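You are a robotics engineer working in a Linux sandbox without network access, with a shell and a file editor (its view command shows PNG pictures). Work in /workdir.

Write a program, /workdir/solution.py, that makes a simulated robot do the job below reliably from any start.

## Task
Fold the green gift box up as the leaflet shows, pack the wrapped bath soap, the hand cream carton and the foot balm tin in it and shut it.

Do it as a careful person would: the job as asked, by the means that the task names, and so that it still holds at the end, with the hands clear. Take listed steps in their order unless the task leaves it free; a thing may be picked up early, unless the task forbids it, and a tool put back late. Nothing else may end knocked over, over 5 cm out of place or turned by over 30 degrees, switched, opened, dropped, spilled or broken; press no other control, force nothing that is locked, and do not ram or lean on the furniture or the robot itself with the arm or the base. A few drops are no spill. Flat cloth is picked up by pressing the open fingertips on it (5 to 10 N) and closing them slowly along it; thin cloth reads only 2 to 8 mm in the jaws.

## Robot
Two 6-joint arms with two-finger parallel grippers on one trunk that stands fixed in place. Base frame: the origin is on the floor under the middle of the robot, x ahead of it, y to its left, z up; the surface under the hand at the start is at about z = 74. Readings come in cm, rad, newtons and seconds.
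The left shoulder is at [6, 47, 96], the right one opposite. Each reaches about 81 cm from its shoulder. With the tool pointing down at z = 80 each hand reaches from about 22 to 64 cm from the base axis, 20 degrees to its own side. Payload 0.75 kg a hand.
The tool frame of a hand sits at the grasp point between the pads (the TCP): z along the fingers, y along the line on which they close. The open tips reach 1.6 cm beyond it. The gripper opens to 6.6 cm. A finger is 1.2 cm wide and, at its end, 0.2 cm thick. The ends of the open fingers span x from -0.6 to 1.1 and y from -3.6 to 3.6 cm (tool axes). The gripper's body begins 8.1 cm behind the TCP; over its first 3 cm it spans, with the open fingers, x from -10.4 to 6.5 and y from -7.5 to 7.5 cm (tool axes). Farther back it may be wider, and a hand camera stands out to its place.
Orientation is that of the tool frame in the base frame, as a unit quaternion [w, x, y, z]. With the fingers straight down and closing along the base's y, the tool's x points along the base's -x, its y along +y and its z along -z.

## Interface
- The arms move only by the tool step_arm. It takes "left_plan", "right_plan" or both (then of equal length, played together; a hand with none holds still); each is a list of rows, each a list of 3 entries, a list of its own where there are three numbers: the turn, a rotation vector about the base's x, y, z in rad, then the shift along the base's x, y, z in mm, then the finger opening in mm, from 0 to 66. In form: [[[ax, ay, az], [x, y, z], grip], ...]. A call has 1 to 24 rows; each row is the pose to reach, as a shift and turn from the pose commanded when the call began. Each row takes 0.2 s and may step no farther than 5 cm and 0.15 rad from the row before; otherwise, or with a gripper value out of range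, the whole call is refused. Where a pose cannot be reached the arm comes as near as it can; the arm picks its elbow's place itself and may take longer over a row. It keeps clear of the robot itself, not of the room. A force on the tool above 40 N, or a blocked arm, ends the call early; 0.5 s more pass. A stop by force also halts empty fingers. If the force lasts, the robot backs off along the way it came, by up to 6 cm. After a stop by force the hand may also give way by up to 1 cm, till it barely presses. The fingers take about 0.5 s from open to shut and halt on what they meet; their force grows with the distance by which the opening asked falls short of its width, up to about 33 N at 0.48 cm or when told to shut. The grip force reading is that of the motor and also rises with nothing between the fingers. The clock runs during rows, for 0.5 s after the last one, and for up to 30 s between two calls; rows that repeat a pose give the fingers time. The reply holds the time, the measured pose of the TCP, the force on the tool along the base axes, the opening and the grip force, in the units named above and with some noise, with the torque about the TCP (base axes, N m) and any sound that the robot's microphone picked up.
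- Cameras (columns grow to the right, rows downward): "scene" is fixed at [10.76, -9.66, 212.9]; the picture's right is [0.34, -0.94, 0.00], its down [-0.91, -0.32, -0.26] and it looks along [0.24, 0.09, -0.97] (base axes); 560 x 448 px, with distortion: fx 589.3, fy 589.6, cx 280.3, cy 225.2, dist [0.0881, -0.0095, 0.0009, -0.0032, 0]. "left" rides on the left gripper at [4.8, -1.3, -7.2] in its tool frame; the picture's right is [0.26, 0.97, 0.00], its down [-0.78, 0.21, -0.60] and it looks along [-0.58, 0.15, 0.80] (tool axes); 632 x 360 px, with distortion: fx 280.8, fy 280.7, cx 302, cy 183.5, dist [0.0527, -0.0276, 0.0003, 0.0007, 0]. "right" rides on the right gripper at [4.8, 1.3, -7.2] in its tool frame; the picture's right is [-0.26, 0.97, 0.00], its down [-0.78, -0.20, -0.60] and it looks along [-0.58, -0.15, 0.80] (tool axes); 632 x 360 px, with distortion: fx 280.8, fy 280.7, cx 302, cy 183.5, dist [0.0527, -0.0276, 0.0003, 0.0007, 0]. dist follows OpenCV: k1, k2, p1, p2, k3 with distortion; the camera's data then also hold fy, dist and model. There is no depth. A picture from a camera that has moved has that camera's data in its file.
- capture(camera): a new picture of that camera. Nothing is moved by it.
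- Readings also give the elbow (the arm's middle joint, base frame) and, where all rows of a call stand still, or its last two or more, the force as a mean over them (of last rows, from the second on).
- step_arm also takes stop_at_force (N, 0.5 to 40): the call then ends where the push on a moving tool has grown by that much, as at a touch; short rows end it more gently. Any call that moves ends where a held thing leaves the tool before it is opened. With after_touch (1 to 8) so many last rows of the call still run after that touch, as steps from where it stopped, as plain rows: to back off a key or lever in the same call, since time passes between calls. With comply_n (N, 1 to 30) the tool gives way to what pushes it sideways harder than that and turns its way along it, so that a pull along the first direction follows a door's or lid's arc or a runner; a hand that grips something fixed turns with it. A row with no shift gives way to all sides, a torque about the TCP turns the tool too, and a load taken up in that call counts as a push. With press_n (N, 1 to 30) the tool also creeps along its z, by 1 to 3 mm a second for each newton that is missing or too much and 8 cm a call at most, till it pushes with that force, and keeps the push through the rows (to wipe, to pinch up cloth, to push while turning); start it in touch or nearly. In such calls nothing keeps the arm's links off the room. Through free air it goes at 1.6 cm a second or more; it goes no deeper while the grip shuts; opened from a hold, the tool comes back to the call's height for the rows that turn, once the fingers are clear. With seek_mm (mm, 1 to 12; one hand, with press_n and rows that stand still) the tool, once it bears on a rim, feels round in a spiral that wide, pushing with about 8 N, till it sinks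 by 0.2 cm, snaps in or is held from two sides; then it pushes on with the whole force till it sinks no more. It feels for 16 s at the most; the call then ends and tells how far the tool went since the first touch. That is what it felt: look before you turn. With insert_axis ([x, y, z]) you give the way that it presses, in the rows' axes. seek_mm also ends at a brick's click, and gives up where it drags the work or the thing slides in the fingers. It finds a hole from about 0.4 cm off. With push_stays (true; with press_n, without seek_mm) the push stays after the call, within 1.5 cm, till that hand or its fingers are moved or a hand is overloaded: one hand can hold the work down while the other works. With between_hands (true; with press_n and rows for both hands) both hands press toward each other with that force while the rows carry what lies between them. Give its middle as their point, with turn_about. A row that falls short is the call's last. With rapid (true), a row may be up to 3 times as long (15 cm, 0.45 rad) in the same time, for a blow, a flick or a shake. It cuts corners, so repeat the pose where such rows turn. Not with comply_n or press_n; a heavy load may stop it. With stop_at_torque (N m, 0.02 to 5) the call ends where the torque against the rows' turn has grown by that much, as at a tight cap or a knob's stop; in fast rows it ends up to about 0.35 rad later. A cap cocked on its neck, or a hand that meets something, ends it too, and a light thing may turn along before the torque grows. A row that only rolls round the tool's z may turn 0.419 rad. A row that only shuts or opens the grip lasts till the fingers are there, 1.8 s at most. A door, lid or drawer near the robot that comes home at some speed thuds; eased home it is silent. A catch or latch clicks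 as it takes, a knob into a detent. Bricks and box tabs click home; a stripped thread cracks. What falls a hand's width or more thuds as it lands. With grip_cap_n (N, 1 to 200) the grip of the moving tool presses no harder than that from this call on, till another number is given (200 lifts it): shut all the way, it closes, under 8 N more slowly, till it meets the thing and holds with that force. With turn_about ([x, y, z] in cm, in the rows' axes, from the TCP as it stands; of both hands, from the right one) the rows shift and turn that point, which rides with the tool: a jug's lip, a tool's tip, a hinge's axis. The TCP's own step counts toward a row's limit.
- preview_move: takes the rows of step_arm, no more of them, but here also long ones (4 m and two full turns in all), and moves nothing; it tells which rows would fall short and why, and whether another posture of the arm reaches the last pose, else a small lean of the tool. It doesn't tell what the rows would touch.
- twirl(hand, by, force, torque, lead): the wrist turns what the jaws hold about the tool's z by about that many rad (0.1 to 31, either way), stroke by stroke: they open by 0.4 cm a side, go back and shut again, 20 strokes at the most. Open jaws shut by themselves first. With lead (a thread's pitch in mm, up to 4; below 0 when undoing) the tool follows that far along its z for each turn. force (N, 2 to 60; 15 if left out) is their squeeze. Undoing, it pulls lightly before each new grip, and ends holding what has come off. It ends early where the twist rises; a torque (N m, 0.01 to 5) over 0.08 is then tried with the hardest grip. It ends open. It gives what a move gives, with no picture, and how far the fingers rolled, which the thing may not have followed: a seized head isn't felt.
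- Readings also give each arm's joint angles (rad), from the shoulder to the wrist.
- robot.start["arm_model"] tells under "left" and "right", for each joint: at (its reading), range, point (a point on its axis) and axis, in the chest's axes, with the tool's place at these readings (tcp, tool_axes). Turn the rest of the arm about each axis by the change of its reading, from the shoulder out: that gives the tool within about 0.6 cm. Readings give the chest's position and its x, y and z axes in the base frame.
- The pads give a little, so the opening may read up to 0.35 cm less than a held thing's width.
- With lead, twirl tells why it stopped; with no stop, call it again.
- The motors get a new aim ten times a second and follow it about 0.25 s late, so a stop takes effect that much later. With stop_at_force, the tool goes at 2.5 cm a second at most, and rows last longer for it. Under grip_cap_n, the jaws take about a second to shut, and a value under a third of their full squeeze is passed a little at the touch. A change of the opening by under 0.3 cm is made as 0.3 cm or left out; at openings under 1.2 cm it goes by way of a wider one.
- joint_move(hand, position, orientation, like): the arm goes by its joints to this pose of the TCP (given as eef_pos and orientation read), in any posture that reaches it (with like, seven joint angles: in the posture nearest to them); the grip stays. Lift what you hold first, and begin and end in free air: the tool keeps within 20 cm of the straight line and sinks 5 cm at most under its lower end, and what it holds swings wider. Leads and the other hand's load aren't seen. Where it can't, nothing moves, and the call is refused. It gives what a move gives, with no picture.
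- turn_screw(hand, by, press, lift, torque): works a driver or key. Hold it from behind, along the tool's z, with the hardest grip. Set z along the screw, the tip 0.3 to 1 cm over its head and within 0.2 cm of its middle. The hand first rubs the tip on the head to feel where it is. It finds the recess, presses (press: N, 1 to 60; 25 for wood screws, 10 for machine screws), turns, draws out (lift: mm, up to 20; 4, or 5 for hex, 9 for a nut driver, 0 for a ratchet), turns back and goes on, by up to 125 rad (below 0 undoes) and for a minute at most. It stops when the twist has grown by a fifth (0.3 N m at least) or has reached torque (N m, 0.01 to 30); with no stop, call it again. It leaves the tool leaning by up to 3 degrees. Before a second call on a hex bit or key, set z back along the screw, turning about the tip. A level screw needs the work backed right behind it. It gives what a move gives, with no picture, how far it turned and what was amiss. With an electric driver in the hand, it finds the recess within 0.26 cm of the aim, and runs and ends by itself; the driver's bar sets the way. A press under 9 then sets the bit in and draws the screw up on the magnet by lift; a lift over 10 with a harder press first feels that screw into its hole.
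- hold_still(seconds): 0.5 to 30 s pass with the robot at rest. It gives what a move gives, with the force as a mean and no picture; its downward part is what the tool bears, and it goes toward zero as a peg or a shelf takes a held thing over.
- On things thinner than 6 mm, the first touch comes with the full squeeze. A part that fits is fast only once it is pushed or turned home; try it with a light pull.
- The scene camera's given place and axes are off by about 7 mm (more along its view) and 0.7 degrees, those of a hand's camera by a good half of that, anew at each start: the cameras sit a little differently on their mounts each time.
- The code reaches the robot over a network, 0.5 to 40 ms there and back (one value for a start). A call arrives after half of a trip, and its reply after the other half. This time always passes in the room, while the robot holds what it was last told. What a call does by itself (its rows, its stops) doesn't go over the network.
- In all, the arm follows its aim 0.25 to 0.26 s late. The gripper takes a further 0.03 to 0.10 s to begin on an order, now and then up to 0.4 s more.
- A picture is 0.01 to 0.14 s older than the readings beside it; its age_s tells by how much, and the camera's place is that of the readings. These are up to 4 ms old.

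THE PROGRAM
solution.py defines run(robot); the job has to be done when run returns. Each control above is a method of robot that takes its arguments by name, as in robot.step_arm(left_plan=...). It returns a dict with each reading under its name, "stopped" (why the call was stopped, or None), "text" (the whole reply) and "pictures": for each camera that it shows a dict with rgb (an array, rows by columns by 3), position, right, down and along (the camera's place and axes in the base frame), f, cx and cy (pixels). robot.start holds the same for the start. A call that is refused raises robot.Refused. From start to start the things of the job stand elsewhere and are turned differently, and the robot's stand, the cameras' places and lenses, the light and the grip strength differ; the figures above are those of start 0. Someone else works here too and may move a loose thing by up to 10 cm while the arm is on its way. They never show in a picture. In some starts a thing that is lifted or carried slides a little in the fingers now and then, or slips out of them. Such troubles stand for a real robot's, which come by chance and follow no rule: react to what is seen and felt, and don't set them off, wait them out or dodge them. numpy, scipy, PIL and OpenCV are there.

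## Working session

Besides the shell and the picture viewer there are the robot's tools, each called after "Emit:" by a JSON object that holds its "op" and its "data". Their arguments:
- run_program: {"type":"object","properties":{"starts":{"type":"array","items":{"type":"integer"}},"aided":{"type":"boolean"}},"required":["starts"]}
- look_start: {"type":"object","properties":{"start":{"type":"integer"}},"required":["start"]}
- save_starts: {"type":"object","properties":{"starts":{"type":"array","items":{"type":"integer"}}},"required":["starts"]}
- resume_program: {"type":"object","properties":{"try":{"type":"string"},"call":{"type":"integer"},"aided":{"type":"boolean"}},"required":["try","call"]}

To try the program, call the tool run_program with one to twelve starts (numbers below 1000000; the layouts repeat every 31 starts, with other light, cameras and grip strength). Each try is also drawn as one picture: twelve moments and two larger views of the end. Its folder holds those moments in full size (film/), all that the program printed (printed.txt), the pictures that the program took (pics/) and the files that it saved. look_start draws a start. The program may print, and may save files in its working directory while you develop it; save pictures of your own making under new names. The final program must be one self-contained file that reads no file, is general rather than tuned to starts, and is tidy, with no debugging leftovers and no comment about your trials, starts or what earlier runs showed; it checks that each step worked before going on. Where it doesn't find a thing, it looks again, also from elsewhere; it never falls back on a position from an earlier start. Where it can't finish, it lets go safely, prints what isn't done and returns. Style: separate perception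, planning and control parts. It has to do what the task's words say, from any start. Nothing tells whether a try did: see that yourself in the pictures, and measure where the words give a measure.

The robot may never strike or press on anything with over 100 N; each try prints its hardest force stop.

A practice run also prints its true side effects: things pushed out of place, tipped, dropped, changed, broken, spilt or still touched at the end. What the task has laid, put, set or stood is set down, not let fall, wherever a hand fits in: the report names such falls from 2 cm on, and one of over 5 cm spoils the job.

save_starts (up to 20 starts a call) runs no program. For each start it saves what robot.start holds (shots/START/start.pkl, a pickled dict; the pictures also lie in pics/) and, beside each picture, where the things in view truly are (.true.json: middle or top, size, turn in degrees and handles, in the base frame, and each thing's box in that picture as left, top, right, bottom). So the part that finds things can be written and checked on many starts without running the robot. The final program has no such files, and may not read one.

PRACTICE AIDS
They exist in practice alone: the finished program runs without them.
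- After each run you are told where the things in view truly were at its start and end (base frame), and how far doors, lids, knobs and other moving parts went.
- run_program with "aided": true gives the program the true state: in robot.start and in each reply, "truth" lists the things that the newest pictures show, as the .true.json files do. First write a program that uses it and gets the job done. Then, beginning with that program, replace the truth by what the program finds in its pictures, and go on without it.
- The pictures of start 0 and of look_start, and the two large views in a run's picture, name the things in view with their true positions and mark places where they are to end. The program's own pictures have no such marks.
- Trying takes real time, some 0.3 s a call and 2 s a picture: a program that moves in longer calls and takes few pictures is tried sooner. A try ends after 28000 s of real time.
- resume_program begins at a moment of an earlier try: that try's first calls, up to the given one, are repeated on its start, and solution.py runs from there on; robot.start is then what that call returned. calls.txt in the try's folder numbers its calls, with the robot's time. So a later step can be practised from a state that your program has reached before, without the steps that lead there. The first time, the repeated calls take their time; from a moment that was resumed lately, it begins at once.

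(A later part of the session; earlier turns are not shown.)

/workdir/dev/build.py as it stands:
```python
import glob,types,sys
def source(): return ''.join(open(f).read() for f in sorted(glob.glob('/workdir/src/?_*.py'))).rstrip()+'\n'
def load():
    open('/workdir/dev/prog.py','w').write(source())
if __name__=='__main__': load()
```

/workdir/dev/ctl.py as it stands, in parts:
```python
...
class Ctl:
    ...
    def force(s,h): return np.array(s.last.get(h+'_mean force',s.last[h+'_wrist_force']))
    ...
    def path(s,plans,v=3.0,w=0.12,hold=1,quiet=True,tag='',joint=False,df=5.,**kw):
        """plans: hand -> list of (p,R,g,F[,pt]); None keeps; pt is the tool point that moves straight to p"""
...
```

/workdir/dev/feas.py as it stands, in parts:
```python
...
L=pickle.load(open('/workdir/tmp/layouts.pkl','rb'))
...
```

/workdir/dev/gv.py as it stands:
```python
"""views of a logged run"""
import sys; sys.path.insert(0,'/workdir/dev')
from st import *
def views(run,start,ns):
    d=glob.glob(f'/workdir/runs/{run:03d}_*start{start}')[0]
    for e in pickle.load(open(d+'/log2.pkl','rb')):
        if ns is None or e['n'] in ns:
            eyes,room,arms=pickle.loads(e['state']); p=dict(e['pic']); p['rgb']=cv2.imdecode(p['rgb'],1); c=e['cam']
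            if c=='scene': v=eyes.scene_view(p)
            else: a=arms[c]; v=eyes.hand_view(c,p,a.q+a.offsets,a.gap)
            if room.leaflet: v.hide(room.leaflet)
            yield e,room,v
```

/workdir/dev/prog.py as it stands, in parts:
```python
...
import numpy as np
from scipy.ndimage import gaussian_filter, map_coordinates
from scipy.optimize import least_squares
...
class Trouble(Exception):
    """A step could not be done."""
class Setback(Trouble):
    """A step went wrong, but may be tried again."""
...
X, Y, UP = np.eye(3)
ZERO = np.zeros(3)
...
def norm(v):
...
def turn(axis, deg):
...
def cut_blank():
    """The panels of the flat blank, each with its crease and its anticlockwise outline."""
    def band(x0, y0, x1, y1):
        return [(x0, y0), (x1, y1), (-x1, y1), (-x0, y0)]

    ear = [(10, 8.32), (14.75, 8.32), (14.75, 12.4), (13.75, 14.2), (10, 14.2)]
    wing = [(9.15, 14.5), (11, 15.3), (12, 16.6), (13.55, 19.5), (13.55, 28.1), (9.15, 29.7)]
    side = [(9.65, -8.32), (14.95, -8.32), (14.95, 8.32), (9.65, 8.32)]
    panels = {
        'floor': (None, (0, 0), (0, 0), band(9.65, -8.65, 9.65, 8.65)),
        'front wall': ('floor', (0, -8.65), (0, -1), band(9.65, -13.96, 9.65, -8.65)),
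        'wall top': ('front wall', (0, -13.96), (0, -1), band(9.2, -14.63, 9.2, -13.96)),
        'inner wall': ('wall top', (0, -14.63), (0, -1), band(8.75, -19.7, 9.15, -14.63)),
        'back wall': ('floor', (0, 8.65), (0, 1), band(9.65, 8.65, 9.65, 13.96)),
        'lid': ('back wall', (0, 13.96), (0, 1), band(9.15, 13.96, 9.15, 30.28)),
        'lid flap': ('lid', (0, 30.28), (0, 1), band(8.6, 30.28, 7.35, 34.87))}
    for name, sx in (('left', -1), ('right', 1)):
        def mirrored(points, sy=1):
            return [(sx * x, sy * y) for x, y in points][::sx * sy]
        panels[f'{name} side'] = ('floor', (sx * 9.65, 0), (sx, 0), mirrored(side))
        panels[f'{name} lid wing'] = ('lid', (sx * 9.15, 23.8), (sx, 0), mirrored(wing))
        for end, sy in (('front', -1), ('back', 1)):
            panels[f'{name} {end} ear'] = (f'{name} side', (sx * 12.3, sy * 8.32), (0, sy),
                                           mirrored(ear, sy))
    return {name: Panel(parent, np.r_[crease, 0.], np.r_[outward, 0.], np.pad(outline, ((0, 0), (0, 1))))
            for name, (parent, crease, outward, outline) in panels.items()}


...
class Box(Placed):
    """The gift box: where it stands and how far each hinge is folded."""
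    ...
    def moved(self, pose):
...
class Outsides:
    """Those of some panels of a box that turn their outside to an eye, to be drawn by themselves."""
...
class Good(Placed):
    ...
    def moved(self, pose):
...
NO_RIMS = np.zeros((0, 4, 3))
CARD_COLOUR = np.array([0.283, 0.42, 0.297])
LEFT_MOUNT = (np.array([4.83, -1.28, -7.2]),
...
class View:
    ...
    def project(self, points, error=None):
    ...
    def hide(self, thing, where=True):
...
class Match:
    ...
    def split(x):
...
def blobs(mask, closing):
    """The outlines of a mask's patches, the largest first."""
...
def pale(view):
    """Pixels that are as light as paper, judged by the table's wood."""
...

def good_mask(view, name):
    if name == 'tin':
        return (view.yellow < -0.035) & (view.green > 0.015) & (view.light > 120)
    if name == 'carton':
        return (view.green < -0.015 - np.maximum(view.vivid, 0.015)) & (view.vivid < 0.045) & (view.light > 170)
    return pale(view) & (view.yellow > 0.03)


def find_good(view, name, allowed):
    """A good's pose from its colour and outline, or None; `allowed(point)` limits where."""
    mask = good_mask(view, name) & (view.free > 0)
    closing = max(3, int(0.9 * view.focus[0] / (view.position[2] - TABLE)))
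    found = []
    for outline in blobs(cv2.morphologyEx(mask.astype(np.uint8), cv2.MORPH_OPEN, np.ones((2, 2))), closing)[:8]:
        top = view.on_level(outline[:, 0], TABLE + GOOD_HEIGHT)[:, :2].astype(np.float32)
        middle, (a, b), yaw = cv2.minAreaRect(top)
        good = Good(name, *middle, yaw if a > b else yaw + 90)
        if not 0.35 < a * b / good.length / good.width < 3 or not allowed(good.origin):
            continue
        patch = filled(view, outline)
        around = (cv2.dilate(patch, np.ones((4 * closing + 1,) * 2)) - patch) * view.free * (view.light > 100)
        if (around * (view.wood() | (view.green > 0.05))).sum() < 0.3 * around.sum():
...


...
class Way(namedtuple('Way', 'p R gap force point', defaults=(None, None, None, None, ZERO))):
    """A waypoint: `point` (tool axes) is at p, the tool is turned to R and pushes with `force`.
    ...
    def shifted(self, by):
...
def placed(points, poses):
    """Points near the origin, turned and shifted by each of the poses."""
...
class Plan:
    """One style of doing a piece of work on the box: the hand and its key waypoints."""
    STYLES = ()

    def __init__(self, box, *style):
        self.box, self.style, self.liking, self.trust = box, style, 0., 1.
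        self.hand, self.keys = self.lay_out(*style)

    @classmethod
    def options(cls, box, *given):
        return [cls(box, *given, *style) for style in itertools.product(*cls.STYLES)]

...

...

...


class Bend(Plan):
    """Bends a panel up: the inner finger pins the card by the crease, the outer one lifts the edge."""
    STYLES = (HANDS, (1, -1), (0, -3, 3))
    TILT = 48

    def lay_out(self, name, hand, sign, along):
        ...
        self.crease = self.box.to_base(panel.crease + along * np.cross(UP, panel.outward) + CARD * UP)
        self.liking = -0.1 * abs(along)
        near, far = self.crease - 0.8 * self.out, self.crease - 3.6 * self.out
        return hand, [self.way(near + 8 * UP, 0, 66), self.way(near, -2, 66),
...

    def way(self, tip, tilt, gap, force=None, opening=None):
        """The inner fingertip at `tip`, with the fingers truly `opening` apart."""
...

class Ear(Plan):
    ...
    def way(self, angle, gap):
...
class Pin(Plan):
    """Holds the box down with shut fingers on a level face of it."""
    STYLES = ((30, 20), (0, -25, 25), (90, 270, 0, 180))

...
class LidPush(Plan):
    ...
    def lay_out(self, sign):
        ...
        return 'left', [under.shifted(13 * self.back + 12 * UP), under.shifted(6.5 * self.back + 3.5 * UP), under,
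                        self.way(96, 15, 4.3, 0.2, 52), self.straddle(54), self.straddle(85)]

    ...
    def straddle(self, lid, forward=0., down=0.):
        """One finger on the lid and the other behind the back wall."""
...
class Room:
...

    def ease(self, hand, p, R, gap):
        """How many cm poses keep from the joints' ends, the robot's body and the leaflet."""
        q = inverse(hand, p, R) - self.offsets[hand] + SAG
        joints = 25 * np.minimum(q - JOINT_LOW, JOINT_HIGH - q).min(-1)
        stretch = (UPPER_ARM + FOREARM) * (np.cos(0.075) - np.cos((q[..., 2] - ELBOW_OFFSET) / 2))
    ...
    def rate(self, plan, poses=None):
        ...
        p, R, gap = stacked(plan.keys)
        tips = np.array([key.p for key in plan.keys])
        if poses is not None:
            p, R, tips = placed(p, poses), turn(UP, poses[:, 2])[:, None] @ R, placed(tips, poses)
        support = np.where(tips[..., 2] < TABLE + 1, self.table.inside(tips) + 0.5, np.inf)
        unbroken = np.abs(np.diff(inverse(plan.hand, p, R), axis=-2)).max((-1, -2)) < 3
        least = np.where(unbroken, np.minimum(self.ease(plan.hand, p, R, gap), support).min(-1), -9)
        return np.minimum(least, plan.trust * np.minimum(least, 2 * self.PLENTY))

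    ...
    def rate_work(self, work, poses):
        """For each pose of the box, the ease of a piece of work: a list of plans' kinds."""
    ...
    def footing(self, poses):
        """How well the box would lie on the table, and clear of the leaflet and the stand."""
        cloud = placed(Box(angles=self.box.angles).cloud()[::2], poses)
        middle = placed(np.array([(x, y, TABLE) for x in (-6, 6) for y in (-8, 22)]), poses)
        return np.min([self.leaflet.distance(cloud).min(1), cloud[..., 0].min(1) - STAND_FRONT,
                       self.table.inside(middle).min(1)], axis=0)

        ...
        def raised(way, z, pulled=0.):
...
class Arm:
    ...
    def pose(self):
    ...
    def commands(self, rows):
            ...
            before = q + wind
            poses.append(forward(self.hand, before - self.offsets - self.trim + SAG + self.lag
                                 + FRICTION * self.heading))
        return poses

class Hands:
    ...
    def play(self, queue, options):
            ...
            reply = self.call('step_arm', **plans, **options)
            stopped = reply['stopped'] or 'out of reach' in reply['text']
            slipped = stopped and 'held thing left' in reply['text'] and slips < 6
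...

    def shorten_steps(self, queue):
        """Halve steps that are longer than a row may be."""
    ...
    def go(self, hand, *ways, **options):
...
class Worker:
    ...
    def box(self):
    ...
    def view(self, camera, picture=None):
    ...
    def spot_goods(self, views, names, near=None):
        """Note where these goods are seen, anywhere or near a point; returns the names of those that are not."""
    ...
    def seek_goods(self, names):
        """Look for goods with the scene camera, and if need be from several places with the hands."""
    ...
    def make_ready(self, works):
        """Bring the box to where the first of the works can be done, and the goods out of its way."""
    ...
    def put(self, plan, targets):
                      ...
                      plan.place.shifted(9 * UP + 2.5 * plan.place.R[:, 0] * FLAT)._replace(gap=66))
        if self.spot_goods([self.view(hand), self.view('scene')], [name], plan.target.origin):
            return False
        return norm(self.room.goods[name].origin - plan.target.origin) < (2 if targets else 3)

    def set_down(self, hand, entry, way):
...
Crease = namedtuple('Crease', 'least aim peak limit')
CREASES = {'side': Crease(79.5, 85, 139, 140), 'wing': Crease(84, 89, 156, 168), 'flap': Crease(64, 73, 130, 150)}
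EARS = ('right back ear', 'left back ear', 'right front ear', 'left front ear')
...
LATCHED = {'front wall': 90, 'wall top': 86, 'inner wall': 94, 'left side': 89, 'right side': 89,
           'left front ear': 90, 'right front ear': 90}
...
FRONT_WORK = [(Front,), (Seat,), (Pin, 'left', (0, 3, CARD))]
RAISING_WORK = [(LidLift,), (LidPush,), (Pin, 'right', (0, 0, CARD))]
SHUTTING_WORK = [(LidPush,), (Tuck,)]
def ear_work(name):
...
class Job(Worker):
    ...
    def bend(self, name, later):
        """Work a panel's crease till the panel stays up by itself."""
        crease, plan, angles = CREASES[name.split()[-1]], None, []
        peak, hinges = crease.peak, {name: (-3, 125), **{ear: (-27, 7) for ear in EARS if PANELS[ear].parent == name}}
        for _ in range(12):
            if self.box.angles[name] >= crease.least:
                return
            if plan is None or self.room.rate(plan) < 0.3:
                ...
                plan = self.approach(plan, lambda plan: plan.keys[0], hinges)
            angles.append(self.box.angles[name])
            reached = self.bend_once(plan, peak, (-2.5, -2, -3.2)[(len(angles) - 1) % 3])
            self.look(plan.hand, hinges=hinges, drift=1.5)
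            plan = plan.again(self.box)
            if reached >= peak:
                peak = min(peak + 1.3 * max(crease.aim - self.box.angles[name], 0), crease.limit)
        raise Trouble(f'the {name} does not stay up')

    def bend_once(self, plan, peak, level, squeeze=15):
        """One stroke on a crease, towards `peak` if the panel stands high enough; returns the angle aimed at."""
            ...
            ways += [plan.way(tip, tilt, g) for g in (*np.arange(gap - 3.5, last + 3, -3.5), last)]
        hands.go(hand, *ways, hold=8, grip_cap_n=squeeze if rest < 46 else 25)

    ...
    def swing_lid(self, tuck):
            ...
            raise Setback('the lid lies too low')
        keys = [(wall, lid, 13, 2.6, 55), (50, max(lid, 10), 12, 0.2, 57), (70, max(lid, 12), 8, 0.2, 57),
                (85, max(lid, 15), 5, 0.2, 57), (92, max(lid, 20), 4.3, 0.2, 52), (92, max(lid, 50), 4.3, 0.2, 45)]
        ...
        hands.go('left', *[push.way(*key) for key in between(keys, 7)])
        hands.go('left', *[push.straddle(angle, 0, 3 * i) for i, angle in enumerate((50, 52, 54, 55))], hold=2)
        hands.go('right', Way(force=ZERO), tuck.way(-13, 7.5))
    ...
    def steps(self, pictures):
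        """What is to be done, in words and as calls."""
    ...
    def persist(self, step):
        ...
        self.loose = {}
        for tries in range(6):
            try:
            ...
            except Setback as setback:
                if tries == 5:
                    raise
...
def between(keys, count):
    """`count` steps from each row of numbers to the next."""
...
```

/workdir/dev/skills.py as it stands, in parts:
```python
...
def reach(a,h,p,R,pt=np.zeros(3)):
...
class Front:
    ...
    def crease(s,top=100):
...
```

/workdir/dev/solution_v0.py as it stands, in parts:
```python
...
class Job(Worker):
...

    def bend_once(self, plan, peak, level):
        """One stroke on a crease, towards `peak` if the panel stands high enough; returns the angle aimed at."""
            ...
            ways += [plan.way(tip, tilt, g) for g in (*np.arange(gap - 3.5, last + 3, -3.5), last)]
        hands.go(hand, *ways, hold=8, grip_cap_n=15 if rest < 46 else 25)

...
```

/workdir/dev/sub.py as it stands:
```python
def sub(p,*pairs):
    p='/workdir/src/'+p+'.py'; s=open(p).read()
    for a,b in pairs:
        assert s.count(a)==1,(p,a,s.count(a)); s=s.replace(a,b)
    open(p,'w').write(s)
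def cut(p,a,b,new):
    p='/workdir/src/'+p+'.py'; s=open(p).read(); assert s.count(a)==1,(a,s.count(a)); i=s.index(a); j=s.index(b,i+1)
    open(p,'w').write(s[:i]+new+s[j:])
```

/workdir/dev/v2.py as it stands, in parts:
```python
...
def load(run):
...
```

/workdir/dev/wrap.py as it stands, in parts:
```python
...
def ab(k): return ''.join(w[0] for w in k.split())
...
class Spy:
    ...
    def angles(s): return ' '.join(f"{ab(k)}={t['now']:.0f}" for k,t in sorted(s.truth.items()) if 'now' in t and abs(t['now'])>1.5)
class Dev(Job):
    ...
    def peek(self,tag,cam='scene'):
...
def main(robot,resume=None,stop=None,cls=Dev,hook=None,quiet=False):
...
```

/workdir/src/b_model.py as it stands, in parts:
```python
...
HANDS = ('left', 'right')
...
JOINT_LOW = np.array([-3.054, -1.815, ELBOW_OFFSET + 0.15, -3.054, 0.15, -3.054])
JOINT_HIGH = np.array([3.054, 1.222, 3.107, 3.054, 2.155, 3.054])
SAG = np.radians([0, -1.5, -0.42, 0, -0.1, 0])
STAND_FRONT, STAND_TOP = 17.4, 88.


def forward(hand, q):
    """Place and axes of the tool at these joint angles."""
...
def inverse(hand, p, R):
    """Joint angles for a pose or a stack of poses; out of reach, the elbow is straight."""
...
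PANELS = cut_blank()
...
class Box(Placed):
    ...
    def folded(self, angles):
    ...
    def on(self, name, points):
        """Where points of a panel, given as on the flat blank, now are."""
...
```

```bash
cd /workdir; python3 - <<'EOF'
import sys; sys.path.insert(0,'dev')
from sub import *
sub('g_job',("def bend_once(self, plan, peak, level, squeeze=15):","def bend_once(self, plan, peak, level):"),
("hold=8, grip_cap_n=squeeze if rest < 46 else 25)","hold=8, grip_cap_n=15 if rest < 46 else 25)"),
("'wing': Crease(84, 89, 156, 168)","'wing': Crease(87, 90, 156, 168)"),
("""        crease, plan, angles = CREASES[name.split()[-1]], None, []
""","""        crease, plan, hardest = CREASES[name.split()[-1]], None, 0
"""),
("""        for _ in range(12):
            if self.box.angles[name] >= crease.least:
""","""        for stroke in range(12):
            if self.box.angles[name] >= crease.least - max(hardest - 1, 0):
"""),
("""            angles.append(self.box.angles[name])
            reached = self.bend_once(plan, peak, (-2.5, -2, -3.2)[(len(angles) - 1) % 3])
""","""            reached = self.bend_once(plan, peak, (-2.5, -2, -3.2)[stroke % 3])
"""),
("""            if reached >= peak:
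""","""            hardest += reached >= crease.limit
            if reached >= peak:
"""),
("for tries in range(6):","for tries in range(8):"),("if tries == 5:","if tries == 7:"))
sub('b_model',("SAG = np.radians([0, -1.5, -0.42, 0, -0.1, 0])\n","SAG = np.radians([0, -1.5, -0.42, 0, -0.1, 0])\nSAG_PER_NEWTON = np.radians([0, 0.12, 0, 0, 0, 0])\n"))
sub('d_plan',
('''    def ease(self, hand, p, R, gap):
        """How many cm poses keep from the joints' ends, the robot's body and the leaflet."""
        q = inverse(hand, p, R) - self.offsets[hand] + SAG
''','''    def ease(self, hand, p, R, gap, push=8):
        """How many cm poses keep from the robot's body, the leaflet and, pressing down, the joints' ends."""
        q = inverse(hand, p, R) - self.offsets[hand] + SAG + push * SAG_PER_NEWTON
'''),
('''    """One style of doing a piece of work on the box: the hand and its key waypoints."""
    STYLES = ()

    def __init__(self, box, *style):
        self.box, self.style, self.liking, self.trust = box, style, 0., 1.
''','''    """One style of doing a piece of work on the box: the hand and its key waypoints.

    `lifted` are points to which it lifts card, and PUSH is how hard it presses down.
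    """
    STYLES, PUSH = (), 8

    def __init__(self, box, *style):
        self.box, self.style, self.liking, self.trust, self.lifted = box, style, 0., 1., box.origin[None]
'''),
('''    STYLES = (HANDS, (1, -1), (0, -3, 3))
    TILT = 48
''','''    STYLES, PUSH = (HANDS, (1, -1), (0, -3, 3)), 22
    TILT = 48
'''),
('''        self.liking = -0.1 * abs(along)
        near,''','''        self.liking, raised = -0.1 * abs(along), self.box.folded({name: 45})
        self.lifted = np.vstack([raised.on(n, p.outline) for n, p in PANELS.items() if name in (n, p.parent)])
        near,'''),
("    STYLES = ((30, 20), (0, -25, 25), (90, 270, 0, 180))","    STYLES, PUSH = ((30, 20), (0, -25, 25), (90, 270, 0, 180)), 22"),
('''        tips = np.array([key.p for key in plan.keys])
        if poses is not None:
            p, R, tips = placed(p, poses), turn(UP, poses[:, 2])[:, None] @ R, placed(tips, poses)
''','''        tips, lifted = np.array([key.p for key in plan.keys]), plan.lifted
        if poses is not None:
            (p, tips, lifted), R = (placed(x, poses) for x in (p, tips, lifted)), turn(UP, poses[:, 2])[:, None] @ R
'''),
('''        least = np.where(unbroken, np.minimum(self.ease(plan.hand, p, R, gap), support).min(-1), -9)
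''','''        least = np.minimum(self.ease(plan.hand, p, R, gap, plan.PUSH), support).min(-1)
        least = np.where(unbroken, np.minimum(least, lifted[..., 0].min(-1) - STAND_FRONT + 1), -9)
'''),
('''        """How well the box would lie on the table, and clear of the leaflet and the stand."""
''','''        """How well the box would lie on the table, and clear of the leaflet and, unless flat, the stand."""
        stand = STAND_FRONT if max(self.box.angles['left side'], self.box.angles['right side']) > 30 else 0
'''),
("cloud[..., 0].min(1) - STAND_FRONT,\n","cloud[..., 0].min(1) - stand,\n"))
sub('e_control',
('''            poses.append(forward(self.hand, before - self.offsets - self.trim + SAG + self.lag
                                 + FRICTION * self.heading))
''','''            asked = before - self.offsets - self.trim + SAG + self.lag + FRICTION * self.heading
            poses.append(forward(self.hand, np.clip(asked, JOINT_LOW - LEEWAY, JOINT_HIGH - 0.005)))
'''))
EOF
grep -n "def on" -A6 src/b_model.py; cat dev/feas.py; grep -rn "out of reach" runs/103_*/log.txt | cut -c1-200 | sort | uniq | head -3; python3 - <<'EOF'
import pickle
s=pickle.load(open('/workdir/shots/0/start.pkl','rb'))
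for j in s['arm_model']['left']['joints'] if 'joints' in s['arm_model']['left'] else s['arm_model']['left']: print(j)
EOF
```

```text
167:    def on(self, name, points):
168-        """Where points of a panel, given as on the flat blank, now are."""
169-        R, t = self.frames[name]
170-        return t + np.asarray(points, float) @ R.T
171-
172-    def cloud(self):
173-        """Points spread over all panels."""
import sys,pickle; sys.path.insert(0,'/workdir/dev')
from wrap import *
L=pickle.load(open('/workdir/tmp/layouts.pkl','rb'))
def room(k):
    r=Room(); r.box=Box(*L[k][0],{'left side':82,'right side':82}); r.table=Tabletop.__new__(Tabletop); r.table.outline=L[k][1]; r.leaflet=Leaflet(*L[k][2]); return r
if __name__=='__main__':
    works={'front':FRONT_WORK,'rwing':[(Bend,'right lid wing')],'lwing':[(Bend,'left lid wing')],'flap':[(Bend,'lid flap')],'raise':RAISING_WORK,'shut':SHUTTING_WORK,**{ab(n):ear_work(n) for n in EARS}}
    sel=sys.argv[1].split(',') if len(sys.argv)>1 else list(works)
    poses=np.array([(*s,y) for s in GRID for y in np.arange(-60.,61,10)])
    for k in ([int(x) for x in sys.argv[2].split(',')] if len(sys.argv)>2 else range(31)):
        r=room(k); f=r.footing(poses); P=poses[f>0.5]; o=f'{k:2d} {L[k][0][2]:4.0f} n={len(P):4d}'
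        for n in sel:
            a=r.rate_work(works[n],P); o+=f' {n} {a.max():.1f}({(a>0.8).sum()})'
        print(o,flush=True)
runs/103_start343/log.txt:123:    !534 ['right hand out of reach, approached as far as the arm can: row 3 (row 3: joint 2 at its end (1 is at the shoul']
runs/103_start343/log.txt:124:Trying again: a move was stopped: out of reach.
runs/103_start343/log.txt:129:    !545 ['right hand out of reach, approached as far as the arm can: row 3 (row 3: joint 2 at its end (1 is at the shoul']
at
range
point
axis
slides
tcp
tool_axes
```

```bash
cd /workdir; python3 - <<'EOF'
import sys; sys.path.insert(0,'dev')
from sub import *
sub('e_control',("np.clip(asked, JOINT_LOW - LEEWAY, JOINT_HIGH - 0.005)","np.minimum(asked, JOINT_HIGH - 0.005)"))
cut('e_control',"            stopped = reply['stopped'] or 'out of reach'","    def shorten_steps",'''            stop = re.search(r'in row (\\d+)', reply['stopped'] or '')
            short = re.search(r'out of reach.*?row (\\d+)', reply['text'])
            done = int(stop.group(1)) - 1 if stop else int(short.group(1)) if short else 24
            for hand, rows in queue.items():
                if done:
                    self[hand].goal, self[hand].command = rows[:done][-1]
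                del rows[:done]
            if reply['stopped']:
                slips, left = slips + 1, max(map(len, queue.values()))
                slipped = 'held thing left' in reply['text'] and slips < 7
                for hand, arm in self.arms.items():
                    if not slipped:
                        arm.goal, arm.lag = Way(*arm.pose(), arm.goal.gap, ZERO), np.zeros(6)
                    elif hand not in queue and arm.goal.force.any():
                        queue[hand] = [(arm.goal, arm.command)] * left
                    arm.command = forward(hand, arm.q + SAG)
                if not slipped:
                    raise Setback(f'a move was stopped: {reply["stopped"]}')
            elif short:
                raise Setback('a pose was out of reach')

''')
sub('c_see',('''def good_mask(view, name):
    if name == 'tin':
        return (view.yellow < -0.035) & (view.green > 0.015) & (view.light > 120)
    if name == 'carton':
        return (view.green < -0.015 - np.maximum(view.vivid, 0.015)) & (view.vivid < 0.045) & (view.light > 170)
    return pale(view) & (view.yellow > 0.03)
''','''def good_masks(view, name):
    """The pixels of a good's colour; and the same with the glare beside them, if there is any."""
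    if name == 'tin':
        mask = (view.yellow < -0.035) & (view.green > 0.015) & (view.light > 120)
    elif name == 'carton':
        mask = (view.green < -0.015 - np.maximum(view.vivid, 0.015)) & (view.vivid < 0.045) & (view.light > 170)
    else:
        mask = pale(view) & (view.yellow > 0.03)
    mask = binary_opening(mask & (view.free > 0), np.ones((2, 2)))
    glare = (view.light > GLARE) & (view.vivid < 0.03) & (view.free > 0)
    grown = binary_propagation(mask, mask=mask | glare)
    return [mask, grown] if grown.sum() > 1.1 * mask.sum() else [mask]
'''),
('''    mask = good_mask(view, name) & (view.free > 0)
''',''),
("    for outline in blobs(cv2.morphologyEx(mask.astype(np.uint8), cv2.MORPH_OPEN, np.ones((2, 2))), closing)[:8]:\n","    for outline in (outline for mask in good_masks(view, name) for outline in blobs(mask, closing)[:8]):\n"),
("CARD_COLOUR =","GLARE = 560\nCARD_COLOUR ="))
EOF
grep -n "scipy" src/a_head.py; sed -i 's/from scipy.ndimage import /from scipy.ndimage import binary_opening, binary_propagation, /' src/a_head.py; cp dev/prog.py tmp/prog_old.py; python3 dev/build.py; cat dev/sub.py; cat > dev/gtest.py <<'EOF'
"""goods finder on logged views: old vs new"""
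import sys; sys.path.insert(0,'/workdir/dev'); sys.path.insert(0,'/workdir/tmp')
from gv import *
import prog_old
def test(run,start):
    for e,room,v in views(run,start,None):
        if e['tag'] or not room.table or e['n']<32: continue
        v.hide(Outsides(room.box, v.position, *PANELS), v.green > 0.05)
        for n,full in NAMES.items():
            t=e['truth'].get(full)
            if not t or t['n']!=e['n'] or t['centre'][2]>75.6: continue
            c=np.array(t['centre']); px=v.project(c+[0,0,1.1]); H,W=v.light.shape
            if not(10<px[0]<W-10 and 10<px[1]<H-10) or v.free[int(px[1]),int(px[0])]==0 or (e['cam']!='scene' and norm(c-v.position)>26): continue
            out=[]
            for m in (prog_old,prog):
                g=m.find_good(v,n,lambda p:norm((p-c)[:2])<14)
                out.append(-1 if g is None else norm(g.pose[:2]-c[:2]))
            yield (start,e['n'],e['cam'],n,*np.round(out,1))
if __name__=='__main__':
    R=[]
    for a in sys.argv[1:]:
        for d in glob.glob(f'/workdir/runs/{a}*'):
            r=re.search(r'(\d+)_start(\d+)',d); R+=test(int(r[1]),int(r[2]))
    for cam in ('scene','hand'):
        for n in NAMES:
            A=np.array([r[4:] for r in R if r[3]==n and (r[2]=='scene')==(cam=='scene')])
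            print(cam,n,len(A),'miss',(A<0).sum(0),'>1.3',(A>1.3).sum(0),'med',np.median(A,0))
    for r in R:
        if abs(r[4]-r[5])>0.4 or (r[2]!='scene' and not 0<=r[5]<1): print(*r)
EOF
time python3 dev/gtest.py 103 099
```

```text
16:from scipy.ndimage import gaussian_filter, map_coordinates
17:from scipy.optimize import least_squares
18:from scipy.spatial import cKDTree
19:from scipy.spatial.transform import Rotation
def sub(p,*pairs):
    p='/workdir/src/'+p+'.py'; s=open(p).read()
    for a,b in pairs:
        assert s.count(a)==1,(p,a,s.count(a)); s=s.replace(a,b)
    open(p,'w').write(s)
def cut(p,a,b,new):
    p='/workdir/src/'+p+'.py'; s=open(p).read(); assert s.count(a)==1,(a,s.count(a)); i=s.index(a); j=s.index(b,i+1)
    open(p,'w').write(s[:i]+new+s[j:])
scene soap 338 miss [51 52] >1.3 [2 1] med [0.6 0.5]
scene carton 343 miss [18 18] >1.3 [4 4] med [0.6 0.5]
scene tin 342 miss [46 45] >1.3 [1 0] med [0.6 0.4]
hand soap 73 miss [12 11] >1.3 [2 3] med [0.3 0.4]
hand carton 85 miss [3 1] >1.3 [4 2] med [0.4 0.4]
hand tin 70 miss [1 1] >1.3 [1 0] med [0.5 0.5]
352 634 right soap -1 -1
348 32 scene tin 1.1 0.6
348 50 right soap 1.2 1.1
348 51 scene tin 1.1 0.6
348 69 right tin 1.1 1.0
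348 70 scene tin 0.8 0.2
348 86 scene carton 1.0 0.4
348 86 scene tin 0.8 0.3
348 104 scene carton 1.0 0.4
348 104 scene tin 0.8 0.3
348 116 scene carton 1.0 0.4
348 116 scene tin 0.8 0.3
348 170 scene carton 1.0 0.4
348 170 scene tin 0.8 0.2
348 187 scene carton 1.0 0.4
348 187 scene tin 0.8 0.2
348 196 scene carton 1.0 0.4
348 196 scene tin 0.8 0.2
348 212 scene carton 1.0 0.4
348 212 scene tin 0.8 0.3
348 228 scene carton 1.0 0.4
348 228 scene tin 0.8 0.3
348 286 scene carton 1.0 0.4
348 286 scene tin 0.8 0.3
348 299 scene carton 1.0 0.4
348 299 scene tin 0.8 0.2
348 318 scene tin 0.8 0.3
348 335 scene carton 1.0 0.4
348 335 scene tin 0.8 0.2
348 346 scene carton 1.0 0.4
348 346 scene tin 0.7 0.2
348 369 scene carton 1.3 0.6
348 369 scene tin 0.8 0.3
348 383 scene carton 1.2 0.5
348 383 scene tin 0.8 0.2
348 436 scene carton 1.0 0.4
348 436 scene tin 0.8 0.3
348 464 scene carton 1.1 0.4
348 464 scene tin 0.8 0.3
348 477 scene carton 1.1 0.4
348 477 scene tin 0.8 0.3
348 504 scene tin 0.8 0.3
348 553 scene carton 1.0 0.5
348 553 scene tin 0.8 0.3
348 566 scene carton 1.0 0.4
348 566 scene tin 0.7 0.1
348 633 scene carton 1.0 0.4
348 633 scene tin 0.8 0.2
348 635 right soap 1.2 1.1
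348 656 scene carton 1.0 0.4
348 656 scene tin 0.8 0.3
348 659 scene carton 1.0 0.4
348 659 scene tin 0.8 0.3
348 661 right carton 1.2 1.0
348 681 scene tin 0.8 0.3
348 684 scene carton 0.4 0.9
348 684 scene tin 0.8 0.3
348 686 right tin 1.3 1.1
348 731 right soap -1 -1
347 172 right carton -1.0 0.2
347 285 right soap -1.0 1.6
347 617 scene soap 1.5 0.4
347 656 right carton -1.0 0.3
347 657 scene carton 3.2 -1.0
347 685 right carton 2.2 0.3
347 688 right carton -1.0 0.6
345 585 scene soap 0.9 -1.0
345 606 right soap -1 -1
350 649 right soap -1 -1
341 592 right soap -1 -1
341 620 right soap 1.3 1.3
341 620 right carton 1.1 1.0
341 621 scene carton 1.8 2.2
341 641 right soap -1 -1
341 698 right soap -1 -1
341 721 right soap -1 -1
341 745 right soap -1 -1
341 769 right soap -1 -1
343 233 right carton 1.9 3.4
343 671 scene tin -1.0 0.2
343 692 right soap -1 -1
313 318 scene carton -1.0 1.5
313 580 right soap 1.9 1.9
318 278 right soap 1.1 1.1
311 299 right tin 1.2 1.1
312 210 right carton 3.0 -1.0
320 277 right tin 1.5 1.3
320 506 right carton 1.2 1.0
320 524 right carton 1.1 1.0
320 527 right tin 1.2 1.2
320 544 right tin 1.1 1.0
320 566 right carton 1.0 1.1
320 570 scene tin 0.5 1.0
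310 614 right soap 1.7 1.7
310 633 right carton 1.4 1.5
310 670 right tin -1 -1
real	1m5.616s
user	1m3.435s
sys	0m6.601s
```

```bash
cd /workdir; python3 - <<'EOF'
import sys; sys.path.insert(0,'dev')
from sub import *
sub('f_skills',('''        if self.spot_goods([self.view(hand), self.view('scene')], [name], plan.target.origin):
            return False
        return norm(self.room.goods[name].origin - plan.target.origin) < (2 if targets else 3)
''','''        if self.spot_goods([self.view(hand)], [name], plan.target.origin):
            self.park(hand)
            self.seek_goods([name])
        return norm(self.room.goods[name].origin - plan.target.origin) < (2.3 if targets else 3)
'''))
EOF
python3 dev/build.py; cat > dev/feas2.py <<'EOF'
"""plays the whole sequence of stations with ideal moves"""
import sys,pickle; sys.path.insert(0,'/workdir/dev')
from feas import *
class F(Job):
    def __init__(s,k):
        s.room=room(k); s.room.box=Box(*L[k][0]); s.cramped=False; s.o=f'{k:2d} {s.box.pose.round()}'
    def park(s,*a): pass
    def clear_goods(s,a): pass
    def move_box(s,plan,poses): s.room.box=s.box.moved(poses[-1]); s.o+=f' {type(plan).__name__[0]}>{poses[-1].round().astype(int)}'.replace('  ',' ')
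    def do(s,tag,works,fold):
        s.make_ready(works); e=s.room.rate_work(works[0],s.box.pose[None])[0]
        if e<1: s.o+=f' {tag}:{e:.1f}'
        s.room.box=s.box.folded(fold)
    def bend(s,name,later):
        if s.box.angles[name]<60: s.do(ab(name),[[(Bend,name)],*later],{name:82 if 'side' in name else 88})
    def fold_ear(s,name,later,least): s.do(ab(name),[ear_work(name),*later],{name:89})
    def fold_front(s,later): s.do('front',[FRONT_WORK,*later],LATCHED)
    def raise_lid(s,later): s.do('raise',[RAISING_WORK,*later],{'back wall':22})
    def shut(s): s.do('shut',[SHUTTING_WORK],{})
for k in ([int(x) for x in sys.argv[1].split(',')] if len(sys.argv)>1 else range(31)):
    j=F(k); t=time.time()
    try:
        for i,(w,f) in enumerate(list(j.steps(None))):
            if 2<=i<=12 or i==17: f()
    except Trouble as e: j.o+=f' FAIL {w}: {e}'
    print(j.o,f'{time.time()-t:.0f}s',flush=True)
EOF
(python3 dev/feas2.py 25,7,8,24,6,14,0,1,2,3,4,5,9,10,11,12 > tmp/f1.txt & python3 dev/feas2.py 13,15,16,17,18,19,20,21,22,23,26,27,28,29,30 > tmp/f2.txt; wait); cat tmp/f1.txt tmp/f2.txt
```

```text
25 [34. 21. 48.] C>[42 10 20] C>[ 40  0 -10] C>[41 -2 20] front:0.4 C>[44 2 10] 2s
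 7 [28. 20. 26.] D>[34 8 26] C>[41 8 20] C>[40 -4 10] C>[ 54 -12 50] C>[41 2 20] 2s
 8 [31. 23.  2.] D>[34 22 2] C>[40 14 10] C>[38 -2 10] C>[ 35 -2 -10] 1s
24 [28. 15. 21.] D>[ 40 -14 21] C>[42 0 20] C>[40 -6 10] C>[44 2 10] 1s
 6 [40. 26. 16.] C>[38 0 0] C>[ 38  0 -10] 1s
14 [ 34.   4. -22.] C>[41 12 0] C>[40 -2 0] 1s
 0 [41.  4. 21.] C>[ 40  0 -10] 1s
 1 [39. 23. 32.] C>[38 0 0] C>[ 38  0 -10] 1s
 2 [ 47.  14. -14.] D>[ 42 18 -14] C>[ 40  0 -10] 1s
 3 [50. 25. 18.] C>[38 0 0] C>[ 38  0 -10] 2s
 4 [43. 13. 13.] C>[ 40  0 -10] 1s
 5 [38.  4. 27.] C>[40 -2 0] 1s
 9 [42.  9. -9.] D>[41 14 -9] C>[ 40  0 -10] 1s
10 [49. -3. 17.] D>[41 8 17] C>[ 40  0 -10] 1s
11 [ 44.   5. -17.] D>[ 40 14 -17] C>[ 40  0 -10] 1s
12 [43. 11. 27.] C>[ 40  0 -10] 1s
13 [43. 13. 31.] C>[38 0 0] C>[ 38  0 -10] 1s
15 [28. 12. 22.] D>[38 12 22] C>[ 40  0 -10] 1s
16 [ 33.  19. -18.] C>[ 41 20 -10] C>[ 40  0 -10] 1s
17 [ 48.   5. -13.] D>[ 40 14 -13] C>[ 40  0 -10] 1s
18 [46. 15.  7.] C>[ 35  2 -20] C>[ 40  0 -10] 1s
19 [48. 10. -2.] D>[41 12 -2] C>[ 40  0 -10] 1s
20 [46. 14. -8.] D>[41 14 -8] C>[ 40  0 -10] 1s
21 [ 34.  19. -37.] C>[ 40 20 -20] C>[ 40  0 -10] 1s
22 [36. 12. -7.] C>[ 41 14 -10] C>[ 40  0 -10] 1s
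23 [44. 15. 22.] C>[38 0 0] C>[ 38  0 -10] 1s
26 [44. 16.  0.] C>[ 40  0 -10] 1s
27 [44. 12.  1.] C>[ 35  2 -20] C>[ 40  0 -10] 1s
28 [36. 16. 23.] C>[40 -2 0] 1s
29 [46. 20.  4.] C>[38 0 0] C>[ 38  0 -10] 1s
30 [44. 22. 11.] C>[38 0 0] C>[ 38  0 -10] 1s
```

```bash
cd /workdir; grep "^== 17" runs/103_start352/log.txt runs/103_start350/log.txt | cut -c1-80; cat > solution.py <<'EOF'
import sys; sys.path.insert(0,'/workdir/dev')
from wrap import *
class T(Dev):
    count=0
    def tuck_flap(self,tuck,push):
        self.count+=1; self.peek('before tuck','right')
        if self.count==1: raise Setback('test 1')
        super().tuck_flap(tuck,push); self.peek('after tuck','right')
        if self.count==2: raise Setback('test 2')
def run(robot): main(robot,resume=(103,17,352),cls=T)
EOF
```

```text
runs/103_start352/log.txt:== 17 #617 shut the lid [529s] bw=22 fw=90 iw=94 lbe=8
runs/103_start350/log.txt:== 17 #631 shut the lid [537s] bw=21 fw=90 iw=96 lbe=8
```

Emit:
{"op": "resume_program", "data": {"try": "103_start352", "call": 617, "aided": true}}

```text
start 352: the program ran to its end; ended at 1510 s after 286 calls; force stops 1, the hardest at 40 N; side effects: none; picture: runs/107_start352/film.png
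truly, at the start (base frame, cm): green gift box middle [44.0, 5.3, 74.1], turned -17.0 degrees; wrapped bath soap middle [31.0, -33.9, 75.1], turned -1.0 degrees; green gift box inside top [44.0, 5.5, 74.3], turned -17.0 degrees; hand cream carton middle [45.4, -21.4, 75.1], turned -162.0 degrees; foot balm tin middle [42.1, -38.8, 75.1], turned -55.0 degrees; green gift box left front ear middle [28.9, -1.8, 74.1], turned to -0.0 degrees (shut 90.0, open 0.0); green gift box left side middle [32.2, 8.9, 74.1], turned to 0.0 degrees (shut 90.0, open 0.0); green gift box front wall middle [40.6, -5.5, 74.1], turned to -0.0 degrees (shut 90.0, open 0.0); green gift box wall top middle [39.8, -8.4, 74.1], turned to -0.0 degrees (shut 90.0, open 0.0); green gift box inner wall middle [38.9, -11.2, 74.1], turned to -0.0 degrees (shut 90.0, open 0.0); green gift box left back ear middle [35.5, 19.7, 74.1], turned to 0.0 degrees (shut 90.0, open 0.0); green gift box back wall middle [47.3, 16.1, 74.1], turned to -0.0 degrees (shut 90.0, open 0.0); green gift box right front ear middle [52.4, -9.0, 74.1], turned to -0.0 degrees (shut 90.0, open 0.0); green gift box right side middle [55.7, 1.7, 74.1], turned to 0.0 degrees (shut 90.0, open 0.0); green gift box left lid wing middle [39.8, 30.1, 74.1], turned to 0.0 degrees (shut 90.0, open 0.0); green gift box right back ear middle [59.0, 12.5, 74.1], turned to 0.0 degrees (shut 90.0, open 0.0)
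truly, at the end (base frame, cm): green gift box middle [37.9, -0.4, 74.1], turned -8.0 degrees; wrapped bath soap middle [39.8, -2.7, 75.4], turned -98.0 degrees; green gift box inside top [37.9, -0.2, 74.3], turned -8.0 degrees; hand cream carton middle [34.0, 0.1, 75.4], turned -99.0 degrees; foot balm tin middle [40.5, 3.7, 75.4], turned -86.0 degrees; green gift box wall top middle [36.7, -8.6, 79.5], turned to 85.3 degrees (shut 90.0, open 0.0); green gift box left front ear middle [30.0, -7.6, 76.9], turned to 89.6 degrees (shut 90.0, open 0.0); green gift box inner wall middle [36.7, -8.3, 76.9], turned to 93.9 degrees (shut 90.0, open 0.0); green gift box front wall middle [36.6, -9.0, 76.8], turned to 89.5 degrees (shut 90.0, open 0.0); green gift box left side middle [28.3, 1.0, 76.8], turned to 89.0 degrees (shut 90.0, open 0.0); green gift box left lid wing middle [30.3, 12.1, 86.7], turned to 84.2 degrees (shut 90.0, open 0.0); green gift box lid flap middle [39.7, 11.6, 95.0], turned to 76.3 degrees (shut 90.0, open 0.0); green gift box lid middle [39.9, 12.7, 86.2], turned to 35.8 degrees (shut 90.0, open 0.0); green gift box left back ear middle [32.4, 8.9, 76.9], turned to 89.5 degrees (shut 90.0, open 0.0); green gift box right side middle [47.5, -1.8, 76.8], turned to 89.0 degrees (shut 90.0, open 0.0); green gift box right lid wing middle [48.7, 9.4, 86.7], turned to 89.8 degrees (shut 90.0, open 0.0)
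truly, parts that move: green gift box left front ear turns from 90 (shut) to 0 (open) degrees: -0 at the start, -22.6 to 159.9 on the way, 89.6 at the end; green gift box left side turns from 90 (shut) to 0 (open) degrees: 0 at the start, 0 to 144.6 on the way, 89 at the end; green gift box front wall turns from 90 (shut) to 0 (open) degrees: -0 at the start, -0.1 to 90.5 on the way, 89.5 at the end; green gift box wall top turns from 90 (shut) to 0 (open) degrees: -0 at the start, -0.2 to 90.7 on the way, 85.3 at the end; green gift box inner wall turns from 90 (shut) to 0 (open) degrees: -0 at the start, -0.1 to 110.9 on the way, 93.9 at the end; green gift box left back ear turns from 90 (shut) to 0 (open) degrees: 0 at the start, -22.6 to 161.1 on the way, 89.5 at the end; green gift box back wall turns from 90 (shut) to 0 (open) degrees: -0 at the start, -0.9 to 90.5 on the way, 47.3 at the end; green gift box right front ear turns from 90 (shut) to 0 (open) degrees: -0 at the start, -24.1 to 158 on the way, 90.6 at the end
llw=86 ls=89 l=57 lf=76 rbe=89 rfe=91 rlw=90 rs=89 wt=85 [37.9  0.  -8. ] l[0.3 7.  7.2] g47/0 F[-1  4 19] r[ -0.3 -13.1   7.7] g0/26 F[ 3  2 -3]
    #817 after tuck bw=84 fw=90 iw=94 lbe=89 lfe=90 llw=87 ls=89 l=66 lf=76 rbe=89 rfe=91 rlw=90 rs=89 wt=85 [37.9 -0.1 -8. ] l[0.3 6.3 6.7] g48/0 F[-2  4 22] r[ -0.1 -11.5   7.8] g0/26 F[ 3  3 -2]
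  #825 shut r [37.9 -0.1 -8.8] e[-0.   0.  -0.9] l=92/36 trim[0. 0. 0.]0.0 w0.265
Trying again: the box does not look as it should.
  #829 persist  [37.9 -0.5 -8.5] e[ 0.  -0.4 -0.5] bw=44/48 l=41/36 w0.000
  plan Tuck (1,) 5.0 
  #832 approach r [37.9 -0.6 -8.6] e[-0.  -0.5 -0.5] bw=44/48 l=41/36 trim[-0.   0.   0.1]0.3 w0.000
  plan LidPush (1,) 5.0 
  #840 approach l [37.9 -0.6 -8.3] e[-0.  -0.5 -0.3] bw=49/48 l=35/36 trim[-0.  -0.1 -0.4]0.9 w0.000
  #847 swing_lid r [37.9 -0.3 -8.8] e[-0.  -0.2 -0.6]  trim[-0.1  0.3  0.1]0.2 w0.040
    #848 before tuck bw=83 fw=90 iw=94 lbe=89 lfe=90 llw=87 ls=89 l=62 lf=76 rbe=89 rfe=91 rlw=90 rs=89 wt=85 [37.9 -0.1 -8.2] l[0.2 6.6 7.2] g47/0 F[-2  3 18] r[ -0.3 -13.    7.6] g0/26 F[ 3  2 -3]
    #856 after tuck bw=84 fw=90 iw=94 lbe=89 lfe=90 llw=87 ls=89 l=66 lf=76 rbe=89 rfe=91 rlw=90 rs=89 wt=85 [37.9 -0.2 -8.1] l[0.3 6.1 6.8] g49/0 F[-3  3 24] r[ -0.  -11.5   7.7] g0/26 F[ 3  3 -2]
  #864 shut r [37.9 -0.3 -8.8] e[-0.  -0.1 -0.6] l=92/36 trim[0. 0. 0.]0.0 w0.271
Trying again: the box does not look as it should.
  #868 persist  [37.9 -0.6 -8.6] e[ 0.  -0.4 -0.4] bw=44/48 l=41/36 w0.000
  plan Tuck (1,) 5.0 
  #871 approach r [37.9 -0.7 -8.8] e[ 0.  -0.5 -0.6] bw=43/48 l=42/36 trim[-0.   0.   0.1]0.3 w0.000
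  plan LidPush (1,) 5.0 
  #880 approach l [37.9 -0.8 -8.5] e[-0.  -0.6 -0.3] bw=50/48 l=34/36 trim[-0.  -0.1 -0.4]1.0 w0.000
  #887 swing_lid r [37.9 -0.5 -9.1] e[-0.  -0.2 -0.7]  trim[-0.1  0.2  0.3]0.3 w0.047
    #888 before tuck bw=84 fw=90 iw=94 lbe=90 lfe=90 llw=86 ls=89 l=53 lf=76 rbe=90 rfe=91 rlw=90 rs=89 wt=85 [37.9 -0.3 -8.4] l[0.2 6.7 7.1] g47/0 F[-2  2 18] r[ -0.1 -13.2   7.9] g0/22 F[ 3  2 -3]
    #895 after tuck bw=84 fw=90 iw=94 lbe=90 lfe=90 llw=87 ls=89 l=66 lf=76 rbe=89 rfe=91 rlw=90 rs=89 wt=85 [37.9 -0.4 -8.4] l[0.3 6.2 6.7] g48/0 F[-3  2 23] r[ -0.  -11.8   7.6] g0/23 F[ 3  3 -2]
  #903 shut r [37.9 -0.5 -9.1] e[-0.  -0.1 -0.7] l=92/36 trim[0. 0. 0.]0.0 w0.269
FAILED Setback('the box does not look as it should')
travel err [0.4 0.6 0.6] [-0.   0.1 -0.1]
#903 [248s] bw=47 fw=90 iw=94 lbe=90 lfe=90 llw=84 ls=89 l=36 lf=76 rbe=90 rfe=91 rlw=90 rs=89 wt=85
```

```bash
cd /workdir; head -42 runs/107_start352/printed.txt | sed -e 's/ trim\[[^]]*\][0-9.]*//g' -e 's/ *\[ */[/g' -e 's/  */ /g' -e 's/fw=.. iw=.. //' -e 's/lfe=.. //' -e 's/ls=.. //' -e 's/rfe=.. //' -e 's/rs=.. wt=..//' | cut -c1-170; python3 - <<'EOF'
import pickle
L=pickle.load(open('/workdir/runs/107_start352/log2.pkl','rb'))
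print([(e['n'],e['cam'][0],e['tag']) for e in L][:40])
EOF
```

```text
== 17 #617 shut the lid[0s] bw=22 lbe=88 llw=84 lf=69 rbe=91 rlw=90 
 plan Tuck (1,) 5.0 
 #620 approach r[38. 0.8 -8.5] e[-0. -0.5 -0.5] bw=18/22 l=3/-1 w0.000
 plan LidPush (1,) 5.0 
 #627 approach l[38. 0.9 -8.3] e[0. -0.4 -0.3] bw=20/22 l=2/-1 w0.000
 #635 swing_lid r[38. 0.8 -8.5] e[-0. -0.5 -0.6] w0.040
 #636 before tuck bw=90 lbe=90 llw=87 l=59 lf=69 rbe=91 rlw=90 [38. 1.3 -7.9] l[-0. 7.4 5.6] g49/2 F[1 2 6] r[-0.2 -13.3 7.3] g0/26 F[3 3 -2]
Trying again: test 1.
 #643 persist[37.8 -0.1 -8.4] e[0. -0.5 -0.8] bw=31/45 l=45/29 w0.000
 plan Tuck (1,) 5.0 
 #646 approach r[37.8 -0.1 -8.4] e[-0. -0.5 -0.8] bw=34/45 l=42/29 w0.000
 plan LidPush (1,) 5.0 
 #653 approach l[37.8 -0. -7.8] e[-0. -0.4 -0.1] bw=55/45 l=17/29 w0.000
 #661 swing_lid r[37.8 0.1 -8.1] e[-0. -0.3 -0.5] w0.047
 #662 before tuck bw=88 lbe=90 llw=87 l=60 lf=69 rbe=91 rlw=90 [37.8 0.4 -7.7] l[0.2 6.3 7.6] g47/0 F[-2 2 22] r[0.1 -13.3 7.5] g0/25 F[3 3 -3]
 #668 after tuck bw=88 lbe=90 llw=87 l=62 lf=76 rbe=91 rlw=90 [37.9 0.3 -7.8] l[0.2 5.9 7.1] g48/0 F[-5 2 27] r[-0.2 -11.5 7.6] g0/25 F[3 2 -2]
Trying again: test 2.
 #675 persist[37.8 -0.1 -7.8] e[-0.1 -0.3 -0.1] bw=56/47 l=23/33 w0.000
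 plan Tuck (1,) 5.0 
 #678 approach r[37.8 -0.2 -7.8] e[-0.1 -0.4 -0.1] bw=53/47 l=26/33 w0.000
 plan LidPush (1,) 5.0 
 #685 approach l[37.8 -0.2 -8. ] e[-0.1 -0.4 -0.1] bw=49/47 l=32/33 w0.000
 #692 swing_lid r[37.9 0.3 -8. ] e[-0. 0.1 -0. ] w0.038
 #693 before tuck bw=84 lbe=89 llw=87 l=65 lf=76 rbe=89 rlw=90 [37.9 0.2 -7.9] l[0.2 6.6 7.5] g47/0 F[-1 3 21] r[0. -12.9 7.3] g0/26 F[3 3 -3]
 #700 after tuck bw=84 lbe=89 llw=87 l=66 lf=76 rbe=89 rlw=90 [37.9 0.2 -7.8] l[0.2 6.2 7.1] g48/0 F[-4 2 26] r[0. -11.1 7.4] g0/26 F[4 3 -2]
 #708 shut r[37.9 0.3 -8. ] e[-0. 0.1 -0.2] l=92/36 w0.272
Trying again: the box does not look as it should.
 #712 persist[37.9 -0.2 -8.3] e[-0. -0.4 -0.5] bw=44/48 l=41/36 w0.000
 plan Tuck (1,) 5.0 
 #715 approach r[37.9 -0.3 -8.4] e[-0. -0.5 -0.6] bw=43/48 l=41/36 w0.000
 plan LidPush (1,) 5.0 
 #724 approach l[37.9 -0.2 -8.2] e[-0. -0.4 -0.5] bw=48/48 l=36/36 w0.000
 #731 swing_lid r[37.8 0. -8.8] e[-0.1 -0.2 -1. ] w0.043
 #732 before tuck bw=82 lbe=90 llw=86 l=55 lf=76 rbe=90 rlw=90 [37.9 0.2 -7.8] l[0.3 6.8 7.2] g47/0 F[-2 3 20] r[-0.3 -13.1 7.8] g0/24 F[2 1 -3]
 #740 after tuck bw=84 lbe=90 llw=87 l=66 lf=76 rbe=89 rlw=90 [37.9 0.1 -8. ] l[0.3 6.1 6.7] g48/0 F[-4 2 22] r[0.1 -11.7 7.6] g0/24 F[4 2 -2]
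 #748 shut r[37.8 0. -8.8] e[-0.1 -0.1 -0.9] l=92/36 w0.272
Trying again: the box does not look as it should.
 #752 persist[37.9 -0.4 -8.4] e[-0. -0.5 -0.5] bw=44/47 l=40/36 w0.000
 plan Tuck (1,) 5.0 
 #755 approach r[37.9 -0.4 -8.5] e[-0. -0.5 -0.5] bw=45/47 l=38/36 w0.000
 plan LidPush (1,) 5.0 
 #764 approach l[37.9 -0.3 -8.2] e[-0. -0.4 -0.2] bw=50/47 l=32/36 w0.000Traceback (most recent call last):
  File "<stdin>", line 2, in <module>
ModuleNotFoundError: No module named 'prog'
```

```bash
cd /workdir; python3 - <<'EOF'
import sys; sys.path.insert(0,'dev')
from sub import *
cut('g_job',"        keys = [(wall, lid, 13, 2.6, 55)","        hands.go('left', *[push.straddle(angle, 0, 3 * i)",'''        if wall + lid > 55:
            hands.go('left', *[push.straddle(50).shifted(back * push.back + up * UP)
                               for back, up in ((15, 2), (10, -1.2))], speed=2)
            hands.go('left', push.straddle(50).shifted(2.5 * push.back - 0.9 * UP), push.straddle(50, 2), speed=0.7)
        else:
            keys = [(wall, lid, 13, 2.6, 55), (50, max(lid, 10), 12, 0.2, 57), (70, max(lid, 12), 8, 0.2, 57),
                    (85, max(lid, 15), 5, 0.2, 57), (92, max(lid, 20), 4.3, 0.2, 52), (92, 50, 4.3, 0.2, 45)]
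            start = push.way(*keys[0])
            hands.go('left', start.shifted(6.5 * push.back + 3.5 * UP), start, speed=2)
            hands.go('left', *[push.way(*key) for key in between(keys, 7)])
''')
sub('d_plan',("self.straddle(54), self.straddle(85)]","self.straddle(54), self.straddle(85)]"))
EOF
python3 dev/build.py; cat > solution.py <<'EOF'
import sys; sys.path.insert(0,'/workdir/dev')
from wrap import *
class T(Dev):
    count=0
    def tuck_flap(self,tuck,push):
        self.count+=1; self.peek('before tuck','right')
        if self.count==1: raise Setback('test 1')
        if self.count==4: raise Trouble('enough')
        super().tuck_flap(tuck,push); self.peek('after tuck','right')
        if self.count==2: raise Setback('test 2')
def run(robot): main(robot,resume=(103,17,352),cls=T,quiet=True)
EOF
cat > dev/sh.sh <<'EOF'
#!/bin/bash
d=$(ls -d /workdir/runs/$(printf %03d $1)_*start$2)
awk 'index($0,"== 17")==1{p=1} p' $d/log.txt | grep -v "plan \| goods " | sed -e 's/ trim\[[^]]*\][0-9.]*//g' -e 's/ *\[ */[/g' -e 's/  */ /g' -e 's/fw=.. iw=.. //' -e 's/lfe=.. //' -e 's/ls=.. //' -e 's/rfe=.. //' -e 's/rs=.. wt=..//' -e 's/[lr]be=.. //g' | cut -c1-170
EOF
chmod +x dev/sh.sh
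```

```text
(no output)
```

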